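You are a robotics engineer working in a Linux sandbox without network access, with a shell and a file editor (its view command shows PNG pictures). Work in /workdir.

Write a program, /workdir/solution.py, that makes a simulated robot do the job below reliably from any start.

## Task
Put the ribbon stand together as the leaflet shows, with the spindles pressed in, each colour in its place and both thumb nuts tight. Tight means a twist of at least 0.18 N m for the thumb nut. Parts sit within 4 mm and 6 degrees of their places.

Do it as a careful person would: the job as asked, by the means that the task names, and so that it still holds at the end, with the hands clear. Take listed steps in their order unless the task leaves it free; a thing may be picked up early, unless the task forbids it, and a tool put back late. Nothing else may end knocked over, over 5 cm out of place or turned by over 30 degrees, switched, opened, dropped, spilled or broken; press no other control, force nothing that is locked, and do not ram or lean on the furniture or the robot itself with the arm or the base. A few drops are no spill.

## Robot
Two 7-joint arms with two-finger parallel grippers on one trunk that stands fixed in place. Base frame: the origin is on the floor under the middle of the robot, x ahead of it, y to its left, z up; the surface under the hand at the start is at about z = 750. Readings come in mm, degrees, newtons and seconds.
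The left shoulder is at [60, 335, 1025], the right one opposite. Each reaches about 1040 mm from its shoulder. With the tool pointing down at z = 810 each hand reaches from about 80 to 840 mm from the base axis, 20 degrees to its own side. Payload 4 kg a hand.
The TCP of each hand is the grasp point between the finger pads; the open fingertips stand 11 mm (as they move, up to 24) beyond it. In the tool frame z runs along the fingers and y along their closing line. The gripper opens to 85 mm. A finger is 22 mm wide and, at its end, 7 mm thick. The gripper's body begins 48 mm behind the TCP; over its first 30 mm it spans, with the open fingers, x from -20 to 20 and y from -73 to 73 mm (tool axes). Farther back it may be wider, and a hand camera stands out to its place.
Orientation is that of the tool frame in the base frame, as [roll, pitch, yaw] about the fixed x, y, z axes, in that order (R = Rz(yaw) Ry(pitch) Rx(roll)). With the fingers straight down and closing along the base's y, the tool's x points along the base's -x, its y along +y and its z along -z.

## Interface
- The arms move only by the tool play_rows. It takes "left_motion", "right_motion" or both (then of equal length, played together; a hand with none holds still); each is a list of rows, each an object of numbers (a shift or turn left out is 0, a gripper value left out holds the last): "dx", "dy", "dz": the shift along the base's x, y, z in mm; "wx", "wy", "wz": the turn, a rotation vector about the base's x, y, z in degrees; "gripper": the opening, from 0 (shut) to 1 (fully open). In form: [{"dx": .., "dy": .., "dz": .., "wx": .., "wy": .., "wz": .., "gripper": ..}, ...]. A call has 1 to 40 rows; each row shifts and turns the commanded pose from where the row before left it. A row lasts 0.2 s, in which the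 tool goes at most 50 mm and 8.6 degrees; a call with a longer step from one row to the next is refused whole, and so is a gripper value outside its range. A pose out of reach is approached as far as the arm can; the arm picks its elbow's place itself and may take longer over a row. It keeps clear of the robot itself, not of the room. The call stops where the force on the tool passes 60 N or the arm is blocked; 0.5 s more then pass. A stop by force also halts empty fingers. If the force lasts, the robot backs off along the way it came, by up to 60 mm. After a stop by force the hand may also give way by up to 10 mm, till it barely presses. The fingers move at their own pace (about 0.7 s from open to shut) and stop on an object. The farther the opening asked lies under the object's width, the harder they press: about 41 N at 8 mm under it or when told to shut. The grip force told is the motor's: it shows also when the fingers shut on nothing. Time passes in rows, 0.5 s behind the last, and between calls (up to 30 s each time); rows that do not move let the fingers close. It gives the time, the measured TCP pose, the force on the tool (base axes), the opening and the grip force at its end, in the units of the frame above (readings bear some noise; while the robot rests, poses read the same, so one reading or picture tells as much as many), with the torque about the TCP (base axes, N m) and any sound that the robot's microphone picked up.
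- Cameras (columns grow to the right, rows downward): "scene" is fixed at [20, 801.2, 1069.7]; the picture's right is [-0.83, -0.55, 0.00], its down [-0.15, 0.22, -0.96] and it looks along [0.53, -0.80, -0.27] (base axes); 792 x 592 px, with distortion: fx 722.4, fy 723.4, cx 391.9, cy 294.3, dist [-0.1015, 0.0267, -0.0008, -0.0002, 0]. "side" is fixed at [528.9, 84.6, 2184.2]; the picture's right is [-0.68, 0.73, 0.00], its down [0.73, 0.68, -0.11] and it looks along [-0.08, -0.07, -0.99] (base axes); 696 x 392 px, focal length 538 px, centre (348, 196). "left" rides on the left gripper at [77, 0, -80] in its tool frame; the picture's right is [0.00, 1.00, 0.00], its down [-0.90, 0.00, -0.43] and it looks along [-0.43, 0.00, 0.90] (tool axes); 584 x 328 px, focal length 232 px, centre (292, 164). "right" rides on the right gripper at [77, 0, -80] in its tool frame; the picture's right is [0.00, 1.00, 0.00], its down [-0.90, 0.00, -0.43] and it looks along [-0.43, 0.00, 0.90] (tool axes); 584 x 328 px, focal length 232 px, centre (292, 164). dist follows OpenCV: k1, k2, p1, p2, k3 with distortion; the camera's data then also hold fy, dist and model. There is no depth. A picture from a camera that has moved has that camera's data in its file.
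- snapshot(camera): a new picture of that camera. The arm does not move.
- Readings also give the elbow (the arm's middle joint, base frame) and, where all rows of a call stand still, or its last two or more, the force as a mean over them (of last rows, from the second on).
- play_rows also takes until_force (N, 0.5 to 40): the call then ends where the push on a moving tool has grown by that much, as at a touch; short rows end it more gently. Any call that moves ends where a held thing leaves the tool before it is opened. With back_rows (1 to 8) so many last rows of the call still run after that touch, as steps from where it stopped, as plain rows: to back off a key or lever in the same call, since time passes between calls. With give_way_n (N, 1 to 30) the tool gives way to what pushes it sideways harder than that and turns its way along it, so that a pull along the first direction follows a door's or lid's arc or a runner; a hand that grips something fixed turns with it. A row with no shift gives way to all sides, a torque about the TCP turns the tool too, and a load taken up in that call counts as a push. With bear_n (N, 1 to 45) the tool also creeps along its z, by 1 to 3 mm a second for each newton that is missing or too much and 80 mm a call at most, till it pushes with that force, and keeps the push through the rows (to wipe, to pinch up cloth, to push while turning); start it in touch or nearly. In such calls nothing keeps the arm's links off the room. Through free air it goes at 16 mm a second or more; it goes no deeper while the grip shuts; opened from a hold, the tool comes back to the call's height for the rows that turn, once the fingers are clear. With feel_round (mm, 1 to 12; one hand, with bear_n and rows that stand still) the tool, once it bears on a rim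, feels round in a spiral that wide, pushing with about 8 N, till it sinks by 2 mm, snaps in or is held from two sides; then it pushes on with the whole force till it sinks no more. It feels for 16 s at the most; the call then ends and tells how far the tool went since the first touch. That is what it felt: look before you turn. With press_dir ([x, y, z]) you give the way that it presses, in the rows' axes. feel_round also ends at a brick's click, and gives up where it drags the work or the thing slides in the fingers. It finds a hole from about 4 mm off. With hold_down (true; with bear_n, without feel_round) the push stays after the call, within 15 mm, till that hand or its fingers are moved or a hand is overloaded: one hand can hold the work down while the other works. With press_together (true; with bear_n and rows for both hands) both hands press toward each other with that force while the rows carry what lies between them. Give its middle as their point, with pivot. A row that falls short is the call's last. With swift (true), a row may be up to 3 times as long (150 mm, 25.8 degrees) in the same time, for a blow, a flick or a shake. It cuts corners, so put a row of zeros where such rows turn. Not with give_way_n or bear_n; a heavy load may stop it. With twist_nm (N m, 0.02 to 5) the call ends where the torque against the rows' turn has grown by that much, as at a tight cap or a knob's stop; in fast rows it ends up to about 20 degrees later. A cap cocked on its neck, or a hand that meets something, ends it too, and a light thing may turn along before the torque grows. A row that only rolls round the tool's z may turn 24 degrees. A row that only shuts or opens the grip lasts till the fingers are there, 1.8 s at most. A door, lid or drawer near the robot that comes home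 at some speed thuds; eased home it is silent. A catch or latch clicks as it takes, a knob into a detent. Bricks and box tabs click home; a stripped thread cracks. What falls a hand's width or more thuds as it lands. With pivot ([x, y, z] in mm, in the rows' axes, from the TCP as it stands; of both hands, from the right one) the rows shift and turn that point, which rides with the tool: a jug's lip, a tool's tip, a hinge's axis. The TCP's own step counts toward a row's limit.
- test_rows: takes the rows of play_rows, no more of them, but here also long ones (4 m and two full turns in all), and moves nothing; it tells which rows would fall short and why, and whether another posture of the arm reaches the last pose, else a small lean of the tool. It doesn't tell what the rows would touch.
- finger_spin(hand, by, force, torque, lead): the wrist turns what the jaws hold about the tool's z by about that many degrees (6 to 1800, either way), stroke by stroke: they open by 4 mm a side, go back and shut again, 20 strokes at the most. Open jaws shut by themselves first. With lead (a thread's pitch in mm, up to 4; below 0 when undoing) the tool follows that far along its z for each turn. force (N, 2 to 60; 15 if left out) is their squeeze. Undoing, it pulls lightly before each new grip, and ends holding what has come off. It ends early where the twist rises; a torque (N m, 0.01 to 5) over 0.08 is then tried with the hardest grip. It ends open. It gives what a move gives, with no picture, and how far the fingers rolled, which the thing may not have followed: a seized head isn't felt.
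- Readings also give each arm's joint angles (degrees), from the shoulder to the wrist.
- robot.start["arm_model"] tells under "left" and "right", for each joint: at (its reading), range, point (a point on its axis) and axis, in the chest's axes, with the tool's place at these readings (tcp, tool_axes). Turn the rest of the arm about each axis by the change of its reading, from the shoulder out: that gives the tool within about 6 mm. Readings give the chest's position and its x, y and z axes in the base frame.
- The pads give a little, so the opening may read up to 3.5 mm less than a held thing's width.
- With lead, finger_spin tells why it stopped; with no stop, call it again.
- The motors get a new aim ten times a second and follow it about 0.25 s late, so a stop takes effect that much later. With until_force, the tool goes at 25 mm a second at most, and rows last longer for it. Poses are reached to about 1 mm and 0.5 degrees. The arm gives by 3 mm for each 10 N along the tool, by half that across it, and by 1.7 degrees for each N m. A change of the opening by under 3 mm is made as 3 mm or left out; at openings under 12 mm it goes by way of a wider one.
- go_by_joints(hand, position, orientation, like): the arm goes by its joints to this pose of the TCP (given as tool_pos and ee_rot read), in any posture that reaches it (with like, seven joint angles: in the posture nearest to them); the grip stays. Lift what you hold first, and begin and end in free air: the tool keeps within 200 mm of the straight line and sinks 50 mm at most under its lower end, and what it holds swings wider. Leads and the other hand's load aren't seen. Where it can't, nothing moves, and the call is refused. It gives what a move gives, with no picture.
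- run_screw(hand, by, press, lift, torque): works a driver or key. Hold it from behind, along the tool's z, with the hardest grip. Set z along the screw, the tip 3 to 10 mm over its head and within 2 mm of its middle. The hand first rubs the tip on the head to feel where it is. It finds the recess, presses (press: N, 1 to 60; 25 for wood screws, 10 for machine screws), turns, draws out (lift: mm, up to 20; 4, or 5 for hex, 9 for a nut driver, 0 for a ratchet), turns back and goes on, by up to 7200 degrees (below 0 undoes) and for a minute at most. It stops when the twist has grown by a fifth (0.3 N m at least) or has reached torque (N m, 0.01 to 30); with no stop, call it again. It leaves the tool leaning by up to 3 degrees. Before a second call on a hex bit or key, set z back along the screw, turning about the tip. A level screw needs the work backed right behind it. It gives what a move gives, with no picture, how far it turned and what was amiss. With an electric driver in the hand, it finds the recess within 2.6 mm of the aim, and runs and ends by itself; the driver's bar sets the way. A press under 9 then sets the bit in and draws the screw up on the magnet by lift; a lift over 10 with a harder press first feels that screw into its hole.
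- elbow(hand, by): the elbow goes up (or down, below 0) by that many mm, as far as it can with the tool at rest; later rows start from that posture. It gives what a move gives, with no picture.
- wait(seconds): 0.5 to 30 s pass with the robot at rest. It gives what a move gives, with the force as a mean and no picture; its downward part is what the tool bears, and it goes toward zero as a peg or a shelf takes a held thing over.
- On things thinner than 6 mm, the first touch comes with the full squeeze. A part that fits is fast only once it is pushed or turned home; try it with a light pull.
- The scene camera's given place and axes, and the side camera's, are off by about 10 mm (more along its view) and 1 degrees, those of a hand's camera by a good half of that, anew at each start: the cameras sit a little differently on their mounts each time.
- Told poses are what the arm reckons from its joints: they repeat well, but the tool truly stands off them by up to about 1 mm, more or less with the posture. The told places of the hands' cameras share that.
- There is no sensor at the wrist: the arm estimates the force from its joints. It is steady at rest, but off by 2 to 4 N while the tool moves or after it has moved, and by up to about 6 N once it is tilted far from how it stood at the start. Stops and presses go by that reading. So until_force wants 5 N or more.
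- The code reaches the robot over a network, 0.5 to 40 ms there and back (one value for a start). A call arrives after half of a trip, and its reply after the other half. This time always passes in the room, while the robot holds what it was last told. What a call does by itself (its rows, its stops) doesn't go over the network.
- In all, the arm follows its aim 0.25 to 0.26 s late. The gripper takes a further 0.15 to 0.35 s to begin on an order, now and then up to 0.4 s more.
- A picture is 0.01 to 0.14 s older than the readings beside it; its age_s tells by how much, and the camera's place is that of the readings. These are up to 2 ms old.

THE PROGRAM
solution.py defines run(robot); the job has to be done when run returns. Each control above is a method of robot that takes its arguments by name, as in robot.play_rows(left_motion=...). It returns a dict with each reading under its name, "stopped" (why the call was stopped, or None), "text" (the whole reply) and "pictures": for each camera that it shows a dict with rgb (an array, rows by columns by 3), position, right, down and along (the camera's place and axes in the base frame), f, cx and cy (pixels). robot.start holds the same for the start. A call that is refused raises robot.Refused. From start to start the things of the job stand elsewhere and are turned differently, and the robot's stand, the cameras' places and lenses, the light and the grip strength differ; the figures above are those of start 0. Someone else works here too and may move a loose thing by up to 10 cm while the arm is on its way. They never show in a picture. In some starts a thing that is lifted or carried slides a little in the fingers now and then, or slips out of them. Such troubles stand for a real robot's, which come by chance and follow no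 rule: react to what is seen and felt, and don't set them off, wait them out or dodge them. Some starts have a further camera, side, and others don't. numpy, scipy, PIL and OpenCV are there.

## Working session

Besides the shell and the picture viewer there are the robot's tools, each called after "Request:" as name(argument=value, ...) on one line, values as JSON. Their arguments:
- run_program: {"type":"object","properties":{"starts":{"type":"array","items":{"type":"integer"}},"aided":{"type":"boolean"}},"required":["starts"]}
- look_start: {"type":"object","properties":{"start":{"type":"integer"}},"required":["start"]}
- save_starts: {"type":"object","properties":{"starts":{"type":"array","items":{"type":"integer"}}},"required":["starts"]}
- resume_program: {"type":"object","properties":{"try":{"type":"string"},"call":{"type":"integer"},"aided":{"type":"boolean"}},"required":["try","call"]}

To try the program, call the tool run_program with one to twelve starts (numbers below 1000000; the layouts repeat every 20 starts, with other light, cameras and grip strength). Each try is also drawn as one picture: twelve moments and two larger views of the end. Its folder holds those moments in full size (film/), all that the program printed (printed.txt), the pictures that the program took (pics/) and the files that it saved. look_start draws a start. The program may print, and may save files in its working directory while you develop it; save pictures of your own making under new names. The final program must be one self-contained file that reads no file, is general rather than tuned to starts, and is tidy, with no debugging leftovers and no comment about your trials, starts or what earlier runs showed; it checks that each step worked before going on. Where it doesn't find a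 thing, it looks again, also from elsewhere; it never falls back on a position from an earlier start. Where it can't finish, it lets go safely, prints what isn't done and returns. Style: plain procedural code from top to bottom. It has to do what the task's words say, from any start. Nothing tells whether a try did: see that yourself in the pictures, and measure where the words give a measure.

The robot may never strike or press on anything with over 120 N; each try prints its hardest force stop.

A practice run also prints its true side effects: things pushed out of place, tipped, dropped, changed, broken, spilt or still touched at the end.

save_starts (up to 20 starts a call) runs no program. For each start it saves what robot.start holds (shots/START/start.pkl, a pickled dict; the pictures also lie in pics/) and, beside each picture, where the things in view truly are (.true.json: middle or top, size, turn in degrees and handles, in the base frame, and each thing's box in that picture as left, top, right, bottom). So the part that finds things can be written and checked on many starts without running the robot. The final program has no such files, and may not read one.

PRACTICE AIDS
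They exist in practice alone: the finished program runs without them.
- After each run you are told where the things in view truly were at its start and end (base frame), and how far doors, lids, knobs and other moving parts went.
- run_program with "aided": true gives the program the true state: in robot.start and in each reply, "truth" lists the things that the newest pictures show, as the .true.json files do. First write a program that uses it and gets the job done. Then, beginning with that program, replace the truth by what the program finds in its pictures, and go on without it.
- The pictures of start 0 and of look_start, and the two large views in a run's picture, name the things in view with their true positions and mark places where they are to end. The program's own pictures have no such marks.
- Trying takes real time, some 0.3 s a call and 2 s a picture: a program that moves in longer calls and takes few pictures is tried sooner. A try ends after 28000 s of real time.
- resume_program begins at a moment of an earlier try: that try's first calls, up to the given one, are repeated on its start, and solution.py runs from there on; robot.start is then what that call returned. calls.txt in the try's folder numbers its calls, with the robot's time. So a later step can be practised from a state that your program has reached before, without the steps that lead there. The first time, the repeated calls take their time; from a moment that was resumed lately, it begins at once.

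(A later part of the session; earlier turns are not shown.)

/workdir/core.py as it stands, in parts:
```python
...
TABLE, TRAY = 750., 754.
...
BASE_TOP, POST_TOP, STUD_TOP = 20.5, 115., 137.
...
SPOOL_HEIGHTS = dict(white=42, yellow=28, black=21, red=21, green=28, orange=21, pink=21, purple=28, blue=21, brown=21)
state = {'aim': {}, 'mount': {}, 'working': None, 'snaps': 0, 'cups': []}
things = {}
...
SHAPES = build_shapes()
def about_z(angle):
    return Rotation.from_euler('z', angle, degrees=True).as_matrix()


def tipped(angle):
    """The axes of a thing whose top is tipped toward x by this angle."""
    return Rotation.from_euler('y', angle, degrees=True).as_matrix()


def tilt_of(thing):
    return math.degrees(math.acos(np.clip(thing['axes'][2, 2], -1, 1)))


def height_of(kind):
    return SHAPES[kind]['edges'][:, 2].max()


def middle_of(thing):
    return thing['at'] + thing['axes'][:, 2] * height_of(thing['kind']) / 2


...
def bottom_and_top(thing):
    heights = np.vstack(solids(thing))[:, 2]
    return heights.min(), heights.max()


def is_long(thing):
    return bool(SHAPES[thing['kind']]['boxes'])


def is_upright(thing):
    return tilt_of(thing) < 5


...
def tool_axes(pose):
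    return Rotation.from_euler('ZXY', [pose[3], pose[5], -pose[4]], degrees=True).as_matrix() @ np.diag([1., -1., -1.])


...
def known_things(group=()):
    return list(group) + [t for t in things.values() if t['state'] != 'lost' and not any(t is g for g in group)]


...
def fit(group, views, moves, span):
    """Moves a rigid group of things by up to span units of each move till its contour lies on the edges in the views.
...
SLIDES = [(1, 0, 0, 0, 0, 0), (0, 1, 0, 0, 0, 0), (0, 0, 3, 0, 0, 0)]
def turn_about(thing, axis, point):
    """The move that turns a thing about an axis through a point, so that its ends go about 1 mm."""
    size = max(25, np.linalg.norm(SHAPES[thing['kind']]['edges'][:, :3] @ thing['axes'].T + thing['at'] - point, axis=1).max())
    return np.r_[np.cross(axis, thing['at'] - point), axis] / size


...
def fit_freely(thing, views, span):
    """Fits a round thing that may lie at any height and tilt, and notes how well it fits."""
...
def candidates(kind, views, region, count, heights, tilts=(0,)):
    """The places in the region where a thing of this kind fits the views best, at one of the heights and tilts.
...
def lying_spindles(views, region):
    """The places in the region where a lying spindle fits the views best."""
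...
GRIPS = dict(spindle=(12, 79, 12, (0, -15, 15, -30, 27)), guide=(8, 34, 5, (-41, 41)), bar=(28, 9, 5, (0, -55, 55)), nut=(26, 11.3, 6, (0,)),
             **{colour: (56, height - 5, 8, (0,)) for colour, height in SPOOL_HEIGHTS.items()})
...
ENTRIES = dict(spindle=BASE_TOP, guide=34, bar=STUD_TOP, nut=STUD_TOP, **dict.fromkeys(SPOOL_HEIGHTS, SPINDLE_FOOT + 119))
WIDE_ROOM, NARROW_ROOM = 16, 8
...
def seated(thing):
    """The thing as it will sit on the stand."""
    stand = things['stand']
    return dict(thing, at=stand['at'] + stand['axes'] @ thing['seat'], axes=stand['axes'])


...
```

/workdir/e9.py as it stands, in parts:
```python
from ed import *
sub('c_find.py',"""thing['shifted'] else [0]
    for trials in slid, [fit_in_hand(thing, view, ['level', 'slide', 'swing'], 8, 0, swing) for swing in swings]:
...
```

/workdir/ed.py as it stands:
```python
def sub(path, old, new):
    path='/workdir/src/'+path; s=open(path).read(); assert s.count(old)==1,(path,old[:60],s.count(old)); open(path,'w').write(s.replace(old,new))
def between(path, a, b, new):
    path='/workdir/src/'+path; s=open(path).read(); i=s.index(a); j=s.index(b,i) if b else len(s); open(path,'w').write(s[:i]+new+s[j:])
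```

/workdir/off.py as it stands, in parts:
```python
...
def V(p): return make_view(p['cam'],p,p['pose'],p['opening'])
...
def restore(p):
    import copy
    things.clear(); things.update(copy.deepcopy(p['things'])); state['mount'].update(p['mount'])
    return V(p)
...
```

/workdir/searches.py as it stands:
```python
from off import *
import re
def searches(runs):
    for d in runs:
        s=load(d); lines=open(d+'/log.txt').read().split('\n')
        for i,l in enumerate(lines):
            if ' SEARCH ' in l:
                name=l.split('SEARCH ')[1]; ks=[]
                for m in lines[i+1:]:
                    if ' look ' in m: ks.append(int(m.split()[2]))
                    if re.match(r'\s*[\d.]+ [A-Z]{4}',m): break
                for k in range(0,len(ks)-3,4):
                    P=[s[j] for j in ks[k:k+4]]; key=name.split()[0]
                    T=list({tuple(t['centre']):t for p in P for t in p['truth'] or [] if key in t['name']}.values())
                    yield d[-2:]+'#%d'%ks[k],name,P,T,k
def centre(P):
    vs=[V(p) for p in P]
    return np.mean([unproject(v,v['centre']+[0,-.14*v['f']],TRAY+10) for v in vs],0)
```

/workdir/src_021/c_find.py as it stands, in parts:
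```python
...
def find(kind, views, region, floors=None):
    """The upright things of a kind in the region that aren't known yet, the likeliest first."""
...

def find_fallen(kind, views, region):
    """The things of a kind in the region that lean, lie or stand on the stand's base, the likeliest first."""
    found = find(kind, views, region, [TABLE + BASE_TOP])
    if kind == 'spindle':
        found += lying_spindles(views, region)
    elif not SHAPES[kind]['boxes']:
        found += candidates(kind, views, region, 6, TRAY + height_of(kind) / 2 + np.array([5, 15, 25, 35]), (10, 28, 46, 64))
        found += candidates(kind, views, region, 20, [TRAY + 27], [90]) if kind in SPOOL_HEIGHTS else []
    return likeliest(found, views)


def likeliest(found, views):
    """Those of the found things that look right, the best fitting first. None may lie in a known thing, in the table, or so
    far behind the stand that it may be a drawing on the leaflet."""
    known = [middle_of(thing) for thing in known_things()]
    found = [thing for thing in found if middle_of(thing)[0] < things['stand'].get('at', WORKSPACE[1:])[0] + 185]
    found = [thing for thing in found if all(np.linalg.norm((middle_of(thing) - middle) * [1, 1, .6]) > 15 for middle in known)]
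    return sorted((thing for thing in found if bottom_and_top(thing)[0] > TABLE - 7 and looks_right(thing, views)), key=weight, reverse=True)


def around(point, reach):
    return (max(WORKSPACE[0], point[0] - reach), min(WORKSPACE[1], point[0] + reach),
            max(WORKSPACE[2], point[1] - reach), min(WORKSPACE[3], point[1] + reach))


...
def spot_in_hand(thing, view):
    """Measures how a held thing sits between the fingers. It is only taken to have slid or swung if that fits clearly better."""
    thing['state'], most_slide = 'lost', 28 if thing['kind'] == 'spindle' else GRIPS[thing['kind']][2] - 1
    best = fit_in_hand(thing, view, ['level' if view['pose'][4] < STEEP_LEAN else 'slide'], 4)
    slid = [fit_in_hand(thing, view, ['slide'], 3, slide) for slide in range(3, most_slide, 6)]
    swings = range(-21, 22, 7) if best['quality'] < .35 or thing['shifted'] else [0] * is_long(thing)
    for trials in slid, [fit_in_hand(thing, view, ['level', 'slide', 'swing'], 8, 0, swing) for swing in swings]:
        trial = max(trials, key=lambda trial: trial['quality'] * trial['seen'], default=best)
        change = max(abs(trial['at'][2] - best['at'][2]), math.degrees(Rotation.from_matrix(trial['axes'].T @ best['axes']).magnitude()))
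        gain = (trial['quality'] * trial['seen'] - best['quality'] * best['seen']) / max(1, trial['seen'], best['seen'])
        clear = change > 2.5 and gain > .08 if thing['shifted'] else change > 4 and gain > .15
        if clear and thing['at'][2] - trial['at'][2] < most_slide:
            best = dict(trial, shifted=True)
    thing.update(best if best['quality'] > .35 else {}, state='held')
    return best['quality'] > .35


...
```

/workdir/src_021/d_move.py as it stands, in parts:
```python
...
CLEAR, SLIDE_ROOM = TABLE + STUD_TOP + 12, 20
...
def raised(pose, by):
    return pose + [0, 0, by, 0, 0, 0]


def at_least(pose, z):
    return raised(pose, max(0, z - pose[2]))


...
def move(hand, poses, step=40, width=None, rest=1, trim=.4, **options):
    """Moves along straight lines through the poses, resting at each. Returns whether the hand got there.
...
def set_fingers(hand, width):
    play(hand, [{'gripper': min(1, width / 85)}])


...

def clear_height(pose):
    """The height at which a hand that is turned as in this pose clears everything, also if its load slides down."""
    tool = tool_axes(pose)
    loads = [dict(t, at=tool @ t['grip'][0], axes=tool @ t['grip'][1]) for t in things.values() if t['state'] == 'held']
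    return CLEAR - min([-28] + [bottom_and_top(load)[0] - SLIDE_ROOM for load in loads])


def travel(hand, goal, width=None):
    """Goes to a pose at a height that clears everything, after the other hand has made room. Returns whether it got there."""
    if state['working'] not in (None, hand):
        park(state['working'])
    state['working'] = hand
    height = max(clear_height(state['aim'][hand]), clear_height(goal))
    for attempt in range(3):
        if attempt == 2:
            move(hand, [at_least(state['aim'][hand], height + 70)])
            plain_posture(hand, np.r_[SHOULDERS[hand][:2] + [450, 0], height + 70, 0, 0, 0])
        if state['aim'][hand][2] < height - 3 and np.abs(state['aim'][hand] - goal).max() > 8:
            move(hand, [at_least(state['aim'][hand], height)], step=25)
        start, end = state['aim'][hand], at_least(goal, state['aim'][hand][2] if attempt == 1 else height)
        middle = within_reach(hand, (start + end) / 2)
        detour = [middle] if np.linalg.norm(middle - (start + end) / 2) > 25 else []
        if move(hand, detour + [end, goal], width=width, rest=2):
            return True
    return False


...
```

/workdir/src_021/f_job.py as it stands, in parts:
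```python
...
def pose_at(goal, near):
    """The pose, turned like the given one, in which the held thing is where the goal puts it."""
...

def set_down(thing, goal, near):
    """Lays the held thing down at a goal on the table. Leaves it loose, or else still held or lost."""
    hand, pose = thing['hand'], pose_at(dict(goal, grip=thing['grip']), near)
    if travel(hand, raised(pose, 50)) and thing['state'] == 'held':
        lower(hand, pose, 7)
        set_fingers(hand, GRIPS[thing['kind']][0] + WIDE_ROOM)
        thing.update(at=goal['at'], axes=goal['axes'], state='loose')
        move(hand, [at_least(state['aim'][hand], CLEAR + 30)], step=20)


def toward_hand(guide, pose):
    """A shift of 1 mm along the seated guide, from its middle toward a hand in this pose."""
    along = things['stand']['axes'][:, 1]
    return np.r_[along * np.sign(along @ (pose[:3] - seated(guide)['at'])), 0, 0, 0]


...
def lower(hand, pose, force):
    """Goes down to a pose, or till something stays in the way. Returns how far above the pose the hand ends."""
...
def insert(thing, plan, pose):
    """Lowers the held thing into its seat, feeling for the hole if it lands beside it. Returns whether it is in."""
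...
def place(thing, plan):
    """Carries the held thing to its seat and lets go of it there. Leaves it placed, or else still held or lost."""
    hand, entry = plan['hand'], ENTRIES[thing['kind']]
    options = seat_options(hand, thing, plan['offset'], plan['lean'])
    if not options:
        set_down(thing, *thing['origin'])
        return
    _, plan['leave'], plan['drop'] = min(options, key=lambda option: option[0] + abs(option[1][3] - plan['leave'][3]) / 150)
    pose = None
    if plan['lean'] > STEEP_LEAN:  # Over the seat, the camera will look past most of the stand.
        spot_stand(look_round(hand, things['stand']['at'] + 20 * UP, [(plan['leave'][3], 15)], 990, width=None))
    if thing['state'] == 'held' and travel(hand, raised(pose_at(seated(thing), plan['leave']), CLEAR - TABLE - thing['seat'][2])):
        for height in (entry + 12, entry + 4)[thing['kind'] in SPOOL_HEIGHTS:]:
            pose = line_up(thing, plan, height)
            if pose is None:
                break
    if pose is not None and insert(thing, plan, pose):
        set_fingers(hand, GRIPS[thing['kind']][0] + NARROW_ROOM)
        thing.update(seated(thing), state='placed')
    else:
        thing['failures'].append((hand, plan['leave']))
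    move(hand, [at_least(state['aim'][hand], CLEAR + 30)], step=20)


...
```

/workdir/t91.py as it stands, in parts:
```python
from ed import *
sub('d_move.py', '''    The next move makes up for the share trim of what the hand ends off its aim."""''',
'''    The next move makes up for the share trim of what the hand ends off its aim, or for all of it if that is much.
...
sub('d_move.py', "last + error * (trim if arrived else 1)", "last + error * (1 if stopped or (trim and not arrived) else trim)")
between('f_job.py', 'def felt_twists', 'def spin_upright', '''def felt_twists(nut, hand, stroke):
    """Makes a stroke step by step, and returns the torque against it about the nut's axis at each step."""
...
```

```bash
cd /workdir && cat ph1.txt ph2.txt | cut -c1-220 | sed -E 's/array//g' | head -90; cat t83.py; ls runs
```

```text
021_start80 80#18 [532.  93.] [([439.0, 18.0, 770.0], 105)] q0.60 n429 b0.15/457 e1 | q0.33 n368 b0.20/418 e26 | q0.37 n230 b0.31/315 e299
021_start80 80#33 [532.  -0.] [([593.0, 18.0, 770.0], 106)] q0.60 n486 b0.18/411 e1 | q0.32 n482 b0.16/360 e20
021_start82 82#18 [531. 296.] [([487.0, 391.0, 763.0], 93)] q0.58 n453 b0.08/645 e2 | q0.45 n292 b0.40/399 e208 | q0.37 n468 b0.14/639 e23
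021_start82 82#30 [533.  50.] [([450.0, 51.0, 774.0], 110)] q0.54 n448 b0.11/370 e1 | q0.31 n434 b0.25/760 e176
021_start82 82#42 [534.  50.] [([449.0, 33.0, 773.0], 109)] q0.59 n451 b0.12/392 e1 | q0.36 n371 b0.15/344 e24 | q0.32 n463 b0.12/389 e21
021_start82 82#74 [532. 245.] [([532.0, 244.0, 813.0], 0)] q0.39 n333 b0.37/571 e158 | q0.36 n396 b0.26/595 e163 | q0.32 n469 b0.18/570 e62
021_start85 85#21 [535. 250.] [([480.0, 314.0, 763.0], 93)] q0.59 n442 b0.19/686 e2 | q0.38 n446 b0.19/691 e38 | q0.34 n469 b0.37/719 e122
021_start85 85#25 [522. 382.] [([480.0, 314.0, 763.0], 93)] q0.47 n434 b0.44/514 e184 | q0.44 n474 b0.41/544 e165 | q0.39 n473 b0.35/516 e158
021_start85 85#29 [ 522. -198.] [([480.0, 314.0, 763.0], 93)] q0.50 n439 b0.42/525 e675 | q0.43 n478 b0.41/495 e651 | q0.41 n306 b0.31/563 e623
021_start85 85#33 [522.  83.] [([480.0, 314.0, 763.0], 93)] q0.38 n427 b0.32/680 e133 | q0.39 n393 b0.20/657 e37 | q0.40 n319 b0.20/601 e65
021_start85 85#37 [442. 394.] [([480.0, 314.0, 763.0], 93)] q0.45 n307 b0.43/531 e173 | q0.44 n245 b0.19/463 e17 | q0.43 n255 b0.43/468 e193
021_start85 85#41 [ 427. -175.] [([480.0, 314.0, 763.0], 93)] q0.40 n442 b0.33/649 e489 | q0.37 n417 b0.21/615 e496 | q0.37 n429 b0.35/652 e501
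021_start85 85#45 [395.  63.] [([480.0, 314.0, 763.0], 93)] q0.38 n426 b0.15/402 e309 | q0.35 n329 b0.25/717 e126 | q0.30 n393 b0.19/375 e264
021_start85 85#53 [ 564. -362.] [([480.0, 314.0, 763.0], 93)] q0.50 n477 b0.38/519 e667 | q0.46 n474 b0.39/449 e717 | q0.46 n475 b0.38/490 e696
021_start85 85#57 [527. 382.] [([480.0, 314.0, 763.0], 93)] q0.55 n406 b0.19/691 e1 | q0.46 n468 b0.44/457 e196 | q0.46 n435 b0.47/427 e216
021_start87 87#23 [631. 250.] [([603.0, 319.0, 763.0], 93)] q0.49 n434 b0.10/600 e1 | q0.39 n432 b0.39/715 e148 | q0.36 n401 b0.35/745 e163
021_start87 87#27 [614. 382.] [([603.0, 319.0, 763.0], 93)] q0.58 n436 b0.09/618 e1 | q0.43 n429 b0.40/446 e165 | q0.35 n474 b0.31/493 e151
021_start87 87#31 [ 614. -198.] [([603.0, 319.0, 763.0], 93)] q0.51 n364 b0.47/568 e646 | q0.51 n338 b0.44/611 e627 | q0.41 n451 b0.35/674 e496
021_start88 88#14 [632. 244.] [([540.0, 269.0, 763.0], 87)] q0.58 n431 b0.22/600 e1 | q0.36 n458 b0.32/671 e20 | q0.42 n200 b0.30/559 e262
021_start88 88#35 [634. 182.] [([602.0, 85.0, 780.0], 93)] q0.63 n468 b0.08/365 e1 | q0.40 n428 b0.35/632 e265 | q0.40 n446 b0.11/317 e22
021_start88 88#42 [601.  85.] [([610.0, 97.0, 780.0], 93)] q0.65 n470 b0.10/366 e1 | q0.45 n206 b0.13/130 e32 | q0.33 n458 b0.09/288 e24
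021_start88 88#58 [630. 441.] [([603.0, 515.0, 765.0], 90)] q0.55 n451 b0.11/582 e2 | q0.34 n475 b0.32/576 e175 | q0.33 n479 b0.20/699 e30
021_start93 93#21 [647. 265.] [([649.0, 265.0, 813.0], 0)] q0.34 n442 b0.26/492 e78 | q0.33 n479 b0.25/525 e38 | q0.33 n402 b0.30/497 e138
021_start93 93#32 [624. 369.] [([624.0, 369.0, 813.0], 0)] q0.43 n463 b0.38/565 e102 | q0.38 n473 b0.29/580 e57 | q0.37 n465 b0.36/549 e83
021_start94 94#14 [685. 176.] [([826.0, 65.0, 759.0], 93)] q0.55 n255 b0.15/324 e4 | q0.33 n377 b0.23/556 e283 | q0.32 n288 b0.21/278 e23
021_start94 94#18 [681. 552.] [([826.0, 65.0, 759.0], 93)] q0.46 n469 b0.42/451 e438 | q0.45 n436 b0.40/510 e389 | q0.44 n481 b0.45/476 e423
021_start94 94#22 [673. -31.] [([826.0, 65.0, 759.0], 93)] q0.43 n344 b0.14/347 e9 | q0.40 n373 b0.30/539 e280 | q0.44 n255 b0.14/244 e32
021_start94 94#26 [680. 253.] [([826.0, 65.0, 759.0], 93)] q0.58 n238 b0.12/315 e8 | q0.43 n429 b0.31/656 e277 | q0.41 n451 b0.36/597 e237
021_start94 94#30 [531. 552.] [([826.0, 65.0, 759.0], 93)] q0.49 n471 b0.49/478 e503 | q0.51 n343 b0.51/434 e470 | q0.33 n461 b0.27/559 e507
021_start94 94#34 [531. -28.] [([826.0, 65.0, 759.0], 93)] q0.35 n466 b0.28/749 e322 | q0.35 n432 b0.25/696 e346 | q0.35 n405 b0.22/737 e375
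021_start94 94#38 [532. 252.] [([826.0, 65.0, 759.0], 93)] q0.41 n479 b0.35/637 e247 | q0.40 n474 b0.30/604 e247 | q0.39 n386 b0.28/549 e217
019_start80 80#18 [532. 107.] [([532.0, 108.0, 830.0], 0)] q0.43 n427 b0.30/597 e138 | q0.32 n424 b0.32/638 e123 | q0.37 n240 b0.29/332 e183
019_start80 80#31 [531. 257.] [([500.0, 329.0, 763.0], 93)] q0.66 n407 b0.10/588 e1 | q0.31 n379 b0.24/559 e74
019_start80 80#36 [538.  91.] [([500.0, 329.0, 763.0], 93)] q0.54 n321 b0.12/616 e4 | q0.43 n405 b0.33/604 e104 | q0.37 n437 b0.29/588 e141
019_start80 80#40 [522. 300.] [([500.0, 329.0, 763.0], 93)] q0.63 n450 b0.09/586 e1 | q0.48 n432 b0.46/449 e158 | q0.41 n448 b0.35/522 e134
019_start80 80#45 [536.  94.] [([500.0, 329.0, 763.0], 93)] q0.63 n343 b0.11/585 e3 | q0.40 n427 b0.14/622 e33 | q0.37 n403 b0.10/637 e54
019_start80 80#49 [522. 300.] [([500.0, 329.0, 763.0], 93)] q0.63 n439 b0.10/598 e1 | q0.37 n475 b0.42/556 e157 | q0.36 n482 b0.35/596 e162
019_start80 80#53 [535.  89.] [([500.0, 329.0, 763.0], 93)] q0.53 n364 b0.10/595 e2 | q0.36 n398 b0.09/640 e50 | q0.36 n407 b0.11/610 e25
019_start80 80#66 [720. 187.] [([500.0, 329.0, 763.0], 93)] 
019_start80 80#70 [522. 300.] [([500.0, 329.0, 763.0], 93)] q0.64 n450 b0.10/588 e1 | q0.47 n440 b0.45/460 e155 | q0.43 n479 b0.44/532 e134
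019_start82 82#17 [533. 132.] [([581.0, 124.0, 773.0], 109)] q0.59 n482 b0.12/487 e1 | q0.33 n473 b0.10/428 e22 | q0.32 n390 b0.32/776 e160
019_start82 82#23 [583. 121.] [([590.0, 120.0, 771.0], 106)] q0.58 n475 b0.11/534 e0 | q0.37 n467 b0.19/475 e24 | q0.35 n476 b0.12/432 e22
019_start82 82#36 [531. 298.] [([503.0, 367.0, 763.0], 93)] q0.61 n449 b0.09/660 e1 | q0.46 n380 b0.18/565 e27 | q0.32 n476 b0.14/608 e43
019_start82 82#49 [530. 246.] [([530.0, 245.0, 813.0], 0)] q0.36 n431 b0.24/502 e64 | q0.35 n471 b0.22/572 e66 | q0.37 n396 b0.30/594 e163
019_start85 85#22 [530.  80.] [([518.0, 109.0, 777.0], 90)] q0.61 n441 b0.19/460 e1 | q0.39 n423 b0.17/464 e24 | q0.46 n167 b0.13/172 e27
019_start85 85#26 [517. 108.] [([518.0, 109.0, 777.0], 90)] q0.58 n447 b0.19/459 e1 | q0.34 n406 b0.15/451 e25 | q0.34 n364 b0.19/360 e41
019_start85 85#30 [514. 107.] [([518.0, 109.0, 777.0], 90)] q0.53 n432 b0.18/462 e2 | q0.68 n45 b0.41/57 e29 | q0.33 n430 b0.16/455 e24
019_start85 85#34 [514. 108.] [([518.0, 109.0, 777.0], 90)] q0.57 n449 b0.18/461 e1 | q0.35 n457 b0.21/543 e27 | q0.41 n205 b0.14/205 e30
019_start85 85#38 [514. 108.] [([518.0, 109.0, 777.0], 90)] q0.60 n449 b0.19/462 e1 | q0.36 n409 b0.16/451 e25 | q0.33 n287 b0.16/313 e48
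019_start85 85#42 [513. 108.] [([518.0, 109.0, 777.0], 90)] q0.51 n420 b0.18/437 e6 | q0.32 n375 b0.13/343 e31 | q0.30 n353 b0.25/379 e33
019_start85 85#46 [514. 108.] [([518.0, 109.0, 777.0], 90)] q0.61 n446 b0.19/458 e1 | q0.35 n457 b0.23/508 e22 | q0.35 n386 b0.18/359 e21
021_start99 99#14 [630. 468.] [([609.0, 527.0, 763.0], 93)] q0.50 n405 b0.16/619 e9 | q0.46 n385 b0.48/551 e115 | q0.44 n408 b0.45/561 e104
021_start99 99#38 [512. 427.] [([540.0, 472.0, 763.0], 93)] q0.65 n474 b0.03/698 e1 | q0.36 n487 b0.12/691 e32 | q0.36 n464 b0.06/697 e21
021_start81 81#14 [572. 240.] [([571.0, 241.0, 809.0], 0)] q0.40 n476 b0.26/611 e65 | q0.45 n271 b0.36/284 e180 | q0.40 n358 b0.35/595 e137
021_start81 81#28 [568.  30.] [([560.0, 86.0, 778.0], 95)] q0.62 n450 b0.13/491 e1 | q0.35 n460 b0.12/487 e29 | q0.43 n233 b0.37/261 e186
021_start81 81#40 [567.  30.] [([497.0, 36.0, 780.0], 93)] q0.62 n450 b0.12/300 e1 | q0.36 n444 b0.11/327 e21 | q0.38 n215 b0.36/322 e252
021_start81 81#54 [511. 232.] [([510.0, 293.0, 763.0], 93)] q0.61 n454 b0.13/669 e0 | q0.41 n453 b0.23/624 e21 | q0.37 n467 b0.23/652 e22
021_start84 84#14 [495. 321.] [([475.0, 323.0, 809.0], 0)] q0.41 n462 b0.38/625 e63 | q0.40 n457 b0.39/596 e55 | q0.39 n473 b0.35/677 e76
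021_start84 84#25 [495. 462.] [([493.0, 462.0, 813.0], 0)] q0.38 n453 b0.37/543 e119 | q0.37 n471 b0.26/545 e63 | q0.36 n390 b0.32/526 e169
021_start91 91#17 [715.  22.] [([748.0, 12.0, 824.0], 19)] q0.34 n351 b0.21/67 e127 | q0.35 n280 b0.36/124 e171 | q0.32 n277 b0.23/113 e175
021_start91 91#21 [621. 505.] [([748.0, 12.0, 824.0], 19)] q0.42 n467 b0.41/451 e453 | q0.40 n474 b0.37/417 e491 | q0.38 n472 b0.32/441 e468
021_start91 91#25 [620. -74.] [([748.0, 12.0, 824.0], 19)] q0.51 n385 b0.42/443 e277 | q0.41 n393 b0.37/581 e300 | q0.37 n447 b0.31/642 e248
021_start91 91#29 [621. 205.] [([748.0, 12.0, 824.0], 19)] q0.41 n345 b0.36/498 e334 | q0.38 n431 b0.35/722 e275 | q0.38 n402 b0.32/715 e304
021_start91 91#33 [477. 508.] [([748.0, 12.0, 824.0], 19)] q0.40 n468 b0.36/627 e503 | q0.35 n467 b0.29/521 e501 | q0.34 n454 b0.31/615 e481
021_start91 91#37 [471. -74.] [([748.0, 12.0, 824.0], 19)] q0.41 n341 b0.30/692 e258 | q0.35 n323 b0.28/625 e242
021_start91 91#41 [484. 201.] [([748.0, 12.0, 824.0], 19)] 
021_start91 91#49 [ 654. -239.] [([748.0, 12.0, 824.0], 19)] q0.49 n476 b0.47/570 e393 | q0.47 n468 b0.43/550 e437 | q0.44 n477 b0.46/505 e418
021_start91 91#53 [620. 506.] [([748.0, 12.0, 824.0], 19)] q0.43 n472 b0.37/442 e486 | q0.42 n482 b0.38/419 e464 | q0.40 n473 b0.35/442 e439
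021_start96 96#14 [683. 260.] [([682.0, 260.0, 809.0], 0)] q0.35 n418 b0.32/583 e135 | q0.36 n259 b0.11/263 e69 | q0.31 n361 b0.13/395 e69
021_start96 96#32 [681. 288.] [([685.0, 355.0, 775.0], 90)] q0.61 n472 b0.12/552 e2 | q0.43 n440 b0.23/543 e34 | q0.37 n478 b0.28/584 e39
019_start87 87#22 [634.  82.] [([625.0, 112.0, 777.0], 90)] q0.48 n430 b0.15/559 e1 | q0.35 n317 b0.24/462 e26 | q0.42 n106 b0.16/168 e23
019_start87 87#37 [631. 250.] [([608.0, 325.0, 763.0], 93)] q0.52 n451 b0.14/605 e1 | q0.41 n394 b0.35/674 e149 | q0.40 n378 b0.36/696 e159
019_start87 87#45 [585. 531.] [([584.0, 531.0, 759.0], 93)] q0.43 n477 b0.10/371 e2 | q0.37 n447 b0.33/523 e173 | q0.36 n483 b0.32/375 e123
019_start87 87#56 [630. 291.] [([627.0, 354.0, 774.0], 90)] q0.61 n474 b0.26/576 e2 | q0.39 n473 b0.26/594 e22 | q0.35 n469 b0.19/537 e21
019_start88 88#14 [633. 244.] [([566.0, 288.0, 764.0], 94)] q0.59 n444 b0.20/628 e1 | q0.49 n294 b0.23/402 e26 | q0.39 n476 b0.39/638 e120
019_start93 93#23 [646. 230.] [([711.0, 163.0, 759.0], 93)] q0.48 n473 b0.18/515 e2 | q0.37 n316 b0.37/538 e185 | q0.32 n399 b0.17/433 e21
019_start93 93#34 [624. 369.] [([624.0, 369.0, 813.0], 0)] q0.37 n429 b0.33/580 e138 | q0.37 n448 b0.38/503 e122 | q0.35 n480 b0.34/560 e118
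019_start94 94#14 [685. 176.] [([743.0, 113.0, 768.0], 109)] q0.58 n468 b0.31/383 e1 | q0.34 n446 b0.24/327 e21 | q0.39 n237 b0.38/465 e235
019_start94 94#19 [796. 340.] [([743.0, 113.0, 768.0], 109)] q0.38 n477 b0.35/533 e237 | q0.36 n464 b0.38/328 e271 | q0.34 n482 b0.38/412 e263
019_start94 94#23 [769. 206.] [([743.0, 113.0, 768.0], 109)] q0.62 n467 b0.30/384 e1
019_start94 94#27 [793. 201.] [([743.0, 113.0, 768.0], 109)] q0.60 n445 b0.30/386 e1 | q0.32 n427 b0.25/341 e20
019_start94 94#31 [817. 200.] [([743.0, 113.0, 768.0], 109)] q0.61 n416 b0.32/381 e1 | q0.33 n418 b0.29/340 e20
019_start94 94#35 [770. 209.] [([743.0, 113.0, 768.0], 109)] q0.62 n466 b0.31/383 e1
019_start94 94#39 [794. 207.] [([743.0, 113.0, 768.0], 109)] q0.61 n444 b0.32/384 e1 | q0.37 n389 b0.19/356 e21 | q0.33 n408 b0.24/324 e29
019_start94 94#43 [818. 205.] [([743.0, 113.0, 768.0], 109)] q0.61 n418 b0.31/381 e1
019_start99 99#14 [630. 419.] [([629.0, 420.0, 813.0], 0)] q0.40 n458 b0.38/529 e108 | q0.40 n412 b0.39/599 e113 | q0.38 n434 b0.31/500 e120
019_start99 99#34 [630. 359.] [([631.0, 360.0, 813.0], 0)] q0.38 n468 b0.26/596 e66 | q0.44 n212 b0.40/539 e201 | q0.35 n413 b0.26/697 e146
from searches import *
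import sys
for tag,name,P,T,k in searches(['runs/019_start'+r for r in sys.argv[2:]]):
    if sys.argv[1] not in name: continue
    if tag[:2] in('85','94') and int(tag[3:])>24: continue
    restore(P[0]); things[name]['state']='lost'; vs=[V(p) for p in P]; c=centre(P); reg=around(c,170)
    if name=='white' and int(tag[3:])>100: continue
    known=[middle_of(t) for t in known_things()]
    T=[t for t in T if min(np.linalg.norm(m-t['centre']) for m in known)>12]
    f=lambda x:f"q{x['quality']:.2f} n{x['seen']} t{tilt_of(x):.0f} z{bottom_and_top(x)[0]:.0f} e{min([np.linalg.norm(middle_of(x)-t['centre']) for t in T],default=999):.0f}"
    t0=time.time(); found=find_fallen(things[name]['kind'],vs,reg)
    u=[]
    for x in found:
        if all(np.linalg.norm(middle_of(x)-middle_of(y))>6 for y in u): u.append(x)
    print(tag,f'{time.time()-t0:.0f}s',c.round()[:2],[(t['centre'],t['tilt']) for t in T],' | '.join(f(x) for x in u[:3]))
    sys.stdout.flush()
002_start0
003_start0
004_start0
005_start0
006_start0
007_start0
008_start0
009_start0
010_start0
011_start21
011_start23
011_start24
011_start26
011_start31
011_start32
011_start33
011_start38
012_start40
012_start41
012_start51
013_start40
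013_start41
013_start43
013_start44
013_start51
013_start52
014_start40
014_start41
014_start43
014_start44
014_start51
014_start52
015_start61
015_start62
015_start64
015_start65
015_start66
015_start67
015_start68
015_start69
015_start71
015_start72
015_start73
015_start76
016_start61
016_start62
016_start64
016_start67
016_start72
016_start73
017_start101
017_start103
017_start104
017_start110
017_start111
017_start112
017_start113
017_start114
017_start115
017_start117
017_start118
017_start119
018_start80
018_start81
018_start82
018_start83
018_start85
018_start87
018_start88
018_start91
018_start93
018_start94
018_start96
018_start99
019_start80
019_start82
019_start85
019_start87
019_start88
019_start93
019_start94
019_start99
020_start120
020_start121
020_start122
020_start124
020_start125
020_start126
020_start127
020_start128
020_start129
020_start131
020_start133
020_start136
021_start80
021_start81
021_start82
021_start84
021_start85
021_start87
021_start88
021_start91
021_start93
021_start94
021_start96
021_start99
022_start80
```

```bash
cd /workdir && cat > /tmp/e.py <<'EOF'
import sys; sys.path.insert(0,'/workdir')
from ed import *
between('c_find.py','def find_fallen(','def likeliest(','''def cocked_spindles(views, region):
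    """The ways in which a spindle that leans in the mouth of a free hole fits the views best."""
    found = []
    for spindle in (thing for thing in things.values() if thing['kind'] == 'spindle' and thing['state'] != 'placed'):
        x, y, _ = seated(spindle)['at']
        if region[0] < x < region[1] and region[2] < y < region[3]:
            for tilt, turn in itertools.product((9, 18, 27), range(0, 360, 24)):
                found.append(dict(kind='spindle', at=np.array([x, y, TABLE + BASE_TOP - 4]), axes=about_z(turn) @ tipped(tilt), state='loose'))
                fit(found[-1:], views, [turn_about(found[-1], axis, found[-1]['at']) for axis in found[-1]['axes'].T[:2]], 10)
                fit_freely(found[-1], views, 0)
    return found


def find_fallen(kind, views, region):
    """The things of a kind in the region that lean, lie or stand on the stand's base, the likeliest first."""
    found = find(kind, views, region, [TABLE + BASE_TOP])
    if kind == 'spindle':
        found += lying_spindles(views, region) + cocked_spindles(views, region)
    elif not SHAPES[kind]['boxes']:
        found += candidates(kind, views, region, 6, TRAY + height_of(kind) / 2 + np.array([5, 15, 25, 35]), (10, 28, 46, 64))
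        found += candidates(kind, views, region, 20, [TRAY + 27], [90]) if kind in SPOOL_HEIGHTS else []
    found = [thing for thing in found if thing['quality'] > .3]
    for thing in found:  # Edges that were there before anything fell don't count.
        thing['quality'] += .22 - max(.15, fit([dict(thing)], state['survey'], SLIDES[:2], 0)[0])
    return likeliest(found, views)


''')
sub('c_find.py',"""    swings = range(-21, 22, 7) if best['quality'] < .35 or thing['shifted'] else [0] * is_long(thing)
""","""    most_swing = 98 if thing['kind'] == 'spindle' and not is_upright(thing['origin'][0]) and best['quality'] < .35 else 21
    swings = range(-most_swing, most_swing + 1, 7) if best['quality'] < .35 or thing['shifted'] else [0] * is_long(thing)
""")
between('d_move.py','def clear_height(','def travel(','''def clear_height(pose):
    """The height at which a hand that is turned as in this pose clears everything, also if its load slides or swings down."""
    tool, depths = tool_axes(pose), [28]
    for thing in (thing for thing in things.values() if thing['state'] == 'held'):
        load = dict(thing, at=tool @ thing['grip'][0], axes=tool @ thing['grip'][1])
        depths += [SLIDE_ROOM - bottom_and_top(load)[0], np.linalg.norm(load['at']) * (thing['kind'] == 'spindle')]
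    return CLEAR + max(depths)


''')
between('f_job.py','def set_down(','def toward_hand(','''def set_down(thing, goal, near):
    """Lays the held thing down at a goal on the table. Leaves it loose, or else still held or lost."""
    hand, pose = thing['hand'], pose_at(dict(goal, grip=thing['grip']), near)
    if abs(pose[4] - near[4]) > 20:  # It has swung too far for the hand to make up for it.
        pose = near
    if travel(hand, raised(pose, 110)) and thing['state'] == 'held':
        laid = lower(hand, raised(pose, 40), 12) < 3 and lower(hand, pose, 7) < 10
        set_fingers(hand, GRIPS[thing['kind']][0] + WIDE_ROOM)
        thing.update(at=goal['at'], axes=goal['axes'], state='loose' if laid else 'lost')
        move(hand, [at_least(state['aim'][hand], CLEAR + 30)], step=20)


''')
sub('f_job.py',"""    hand, entry = plan['hand'], ENTRIES[thing['kind']]
    options""","""    hand, entry, lean = plan['hand'], ENTRIES[thing['kind']], pose_at(seated(thing), plan['leave'])[4]
    if abs(lean - plan['lean']) > 15:
        plan['lean'] = lean
    options""")
EOF
python /tmp/e.py && ./build.sh && cat > t94.py <<'EOF'
from searches import *
import sys
for d in sys.argv[2:]:
    s=load(d); n0=next(i for i,p in enumerate(s) if p['tag']=='take'); cnt=0
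    for tag,name,P,T,k in searches([d]):
        if sys.argv[1] not in name: continue
        cnt+=1
        if cnt>6: break
        restore(P[0]); things[name]['state']='lost'; vs=[V(p) for p in P]; c=centre(P); reg=around(c,170)
        state['survey']=[V(p) for p in s[:n0]]
        known=[middle_of(t) for t in known_things()]
        T=[t for t in T if min(np.linalg.norm(m-t['centre']) for m in known)>12]
        f=lambda x:f"q{x['quality']:.2f} n{x['seen']} t{tilt_of(x):.0f} z{bottom_and_top(x)[0]:.0f} e{min([np.linalg.norm(middle_of(x)-t['centre']) for t in T],default=999):.0f}"
        t0=time.time(); found=find_fallen(things[name]['kind'],vs,reg)
        u=[]
        for x in found:
            if all(np.linalg.norm(middle_of(x)-middle_of(y))>6 for y in u): u.append(x)
        print(d[5:8],tag,f'{time.time()-t0:.0f}s',c.round()[:2],[(t['centre'],t['tilt']) for t in T],' | '.join(f(x) for x in u[:3]),flush=True)
EOF
(OMP_NUM_THREADS=1 timeout 560 python t94.py spindle runs/021_start91 runs/021_start94 runs/021_start87 runs/021_start93 > /tmp/a.txt 2>&1 &  OMP_NUM_THREADS=1 timeout 560 python t94.py white runs/021_start8{1,2,4,5,8} runs/021_start9{3,6,9} > /tmp/b.txt 2>&1; wait); cat /tmp/a.txt /tmp/b.txt
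```

```text
021 91#17 42s [715.  22.] [([748.0, 12.0, 824.0], 19)] q0.67 n402 t19 z765 e3
021 91#21 28s [621. 505.] [([748.0, 12.0, 824.0], 19)] 
021 91#25 39s [620. -74.] [([748.0, 12.0, 824.0], 19)] q0.73 n257 t19 z765 e2 | q0.67 n258 t25 z766 e9 | q0.51 n241 t16 z766 e6
021 91#29 26s [621. 205.] [([748.0, 12.0, 824.0], 19)] 
021 91#33 24s [477. 508.] [([748.0, 12.0, 824.0], 19)] 
021 91#37 26s [471. -74.] [([748.0, 12.0, 824.0], 19)] 
021 94#14 36s [685. 176.] [([826.0, 65.0, 759.0], 93)] q0.62 n255 t98 z747 e4 | q0.51 n270 t97 z754 e11 | q0.52 n234 t93 z755 e7
021 94#18 32s [681. 552.] [([826.0, 65.0, 759.0], 93)] 
021 94#22 41s [673. -31.] [([826.0, 65.0, 759.0], 93)] q0.50 n344 t93 z752 e9 | q0.51 n307 t92 z753 e5 | q0.47 n350 t87 z750 e14
021 94#26 33s [680. 253.] [([826.0, 65.0, 759.0], 93)] q0.65 n238 t92 z754 e8 | q0.55 n241 t94 z750 e1 | q0.55 n234 t93 z763 e13
021 94#30 23s [531. 552.] [([826.0, 65.0, 759.0], 93)] q0.50 n50 t0 z770 e354
021 94#34 30s [531. -28.] [([826.0, 65.0, 759.0], 93)] 
021 87#23 26s [631. 250.] [([603.0, 319.0, 763.0], 93)] q0.56 n434 t94 z753 e1
021 87#27 25s [614. 382.] [([603.0, 319.0, 763.0], 93)] q0.65 n436 t93 z753 e1 | q0.56 n415 t93 z747 e7 | q0.52 n417 t94 z764 e12
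021 87#31 32s [ 614. -198.] [([603.0, 319.0, 763.0], 93)] 
021 93#21 23s [647. 265.] [([649.0, 265.0, 813.0], 0)] 
021 93#32 26s [624. 369.] [([624.0, 369.0, 813.0], 0)] 
021 81#70 26s [586. 168.] [([585.0, 171.0, 771.0], 0)] q0.96 n264 t0 z750 e1
021 82#85 27s [486. 468.] [([473.0, 474.0, 778.0], 6)] q0.80 n264 t6 z754 e0
021 84#40 26s [447. 522.] [([423.0, 511.0, 775.0], 0)] q0.97 n264 t1 z753 e1 | q0.55 n264 t32 z744 e11
021 85#96 26s [502. 283.] [([484.0, 284.0, 775.0], 0)] q0.81 n264 t1 z752 e1 | q0.37 n369 t97 z752 e76
021 88#72 26s [616. 255.] [([576.0, 271.0, 782.0], 153)] q0.92 n264 t26 z750 e1
021 93#43 26s [631. 266.] [([636.0, 255.0, 785.0], 26)] q0.96 n264 t26 z754 e0 | q0.40 n264 t19 z758 e17
021 96#44 25s [658. 278.] [([667.0, 272.0, 781.0], 26)] q0.85 n255 t25 z750 e1 | q0.42 n250 t27 z752 e19
021 99#50 26s [614. 438.] [([615.0, 439.0, 792.0], 8)] q0.84 n264 t8 z767 e0
```

```bash
cd /workdir && python - <<'EOF'
import sys; sys.path.insert(0,'/workdir')
from ed import *
sub('c_find.py',"found = [thing for thing in found if thing['quality'] > .3]","found = [thing for thing in found if thing['quality'] > .3 and thing['seen'] > 60]")
EOF
./build.sh; for f in src/[a-f]*.py; do awk -v f=$f 'length>132{print f":"FNR":"length": "$0}' $f; done
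```

```text
src/a_geom.py:64:140:     posts = [(SPINDLE_X, y, radius, foot, top) for y in POST_YS for radius, foot, top in ((8, BASE_TOP, POST_TOP), (3, POST_TOP, STUD_TOP))]
src/a_geom.py:71:133:                     + [ring(SPINDLE_X, y, POST_TOP, 8) for y in POST_YS] + [rectangle(GUIDE_X, y, 34, 8.2, 9.2) for y in CHANNEL_YS],
src/a_geom.py:79:145:                     boxes=[(0, 0, 4, 110, 0, 16)] + [(0, y, 4, half, 14, 40) for y, half in ((-102.5, 7.5), (-41, 28), (41, 28), (102.5, 7.5))]),
src/b_vision.py:10:142:         rgb = cv2.undistort(rgb, lens, np.array(picture['dist'], float), None, np.array([lens[0], [0, picture['f'], picture['cy']], lens[2]]))
src/b_vision.py:66:145:                 rows.append(np.hstack([[x, y, foot] + outward * foot_radius + rises * (UP + slope * outward), 0 * rises + UP + slope * outward]))
src/b_vision.py:114:133:         shifts.append(np.stack([((project(view, points + m[:3] + np.cross(m[3:], points - group[0]['at'])) - pixels) * across).sum(1)
src/b_vision.py:282:143:             thing = dict(models[k], at=turn @ models[k]['at'] + [region[0] + i * cell, region[2] + j * cell, 0], axes=turn @ models[k]['axes'])
src/b_vision.py:298:133:     return np.dstack([2 * np.log(light), 2.5 * (rgb[..., :2].mean(2) - rgb[..., 2]) / light, view['free'] * left_free(view, covers)])
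src/b_vision.py:311:136:         sides = [np.minimum(1, np.abs(light[1:4] - light[k]) * np.clip(1.6 - yellow[k], .3, 1) + np.maximum(0, yellow[k] - yellow[1:4]))
src/c_find.py:42:141:         return colour == kind or (colour is None and thing['quality'] > (.55 - .12 * expected if is_lying(thing) else .6 if expected else 1))
src/c_find.py:102:143:                 found.append(dict(kind='spindle', at=np.array([x, y, TABLE + BASE_TOP - 4]), axes=about_z(turn) @ tipped(tilt), state='loose'))
src/c_find.py:128:141:     return sorted((thing for thing in found if bottom_and_top(thing)[0] > TABLE - 7 and looks_right(thing, views)), key=weight, reverse=True)
src/c_find.py:216:137:         change = max(abs(trial['at'][2] - best['at'][2]), math.degrees(Rotation.from_matrix(trial['axes'].T @ best['axes']).magnitude()))
src/e_plan.py:7:141: GRIPS = dict(spindle=(12, 79, 12, (0, -15, 15, -30, 27)), guide=(8, 34, 5, (-41, 41)), bar=(28, 9, 5, (0, -55, 55)), nut=(26, 11.3, 6, (0,)),
src/e_plan.py:96:144:                 failures = sum(max(0, 1 - np.linalg.norm((p - pose) * [1, 1, .5, 1.5, 1.5, 0]) / 45) for h, p in thing['failures'] if h == hand)
src/f_job.py:62:138:         found = sorted((thing for hand in HANDS for thing in find(kind, views[hand], regions[hand])), key=lambda thing: -thing['quality'])
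src/f_job.py:208:133:         if move(hand, [pose], step=5, until_force=force) or abs(measured(hand)[2] - before) < 1.5 or measured(hand)[2] - pose[2] < 2:
src/f_job.py:385:142:         ways = [(cost, hand, pose[3], lean) for hand in HANDS for lean in (0, 12, 24) for cost, pose, _ in seat_options(hand, thing, 0, lean)]
src/f_job.py:443:133:         if thing['state'] != 'held' and off_seat < (5 if thing['state'] == 'loose' else 15) and seen_seated(thing, state['working']):
```

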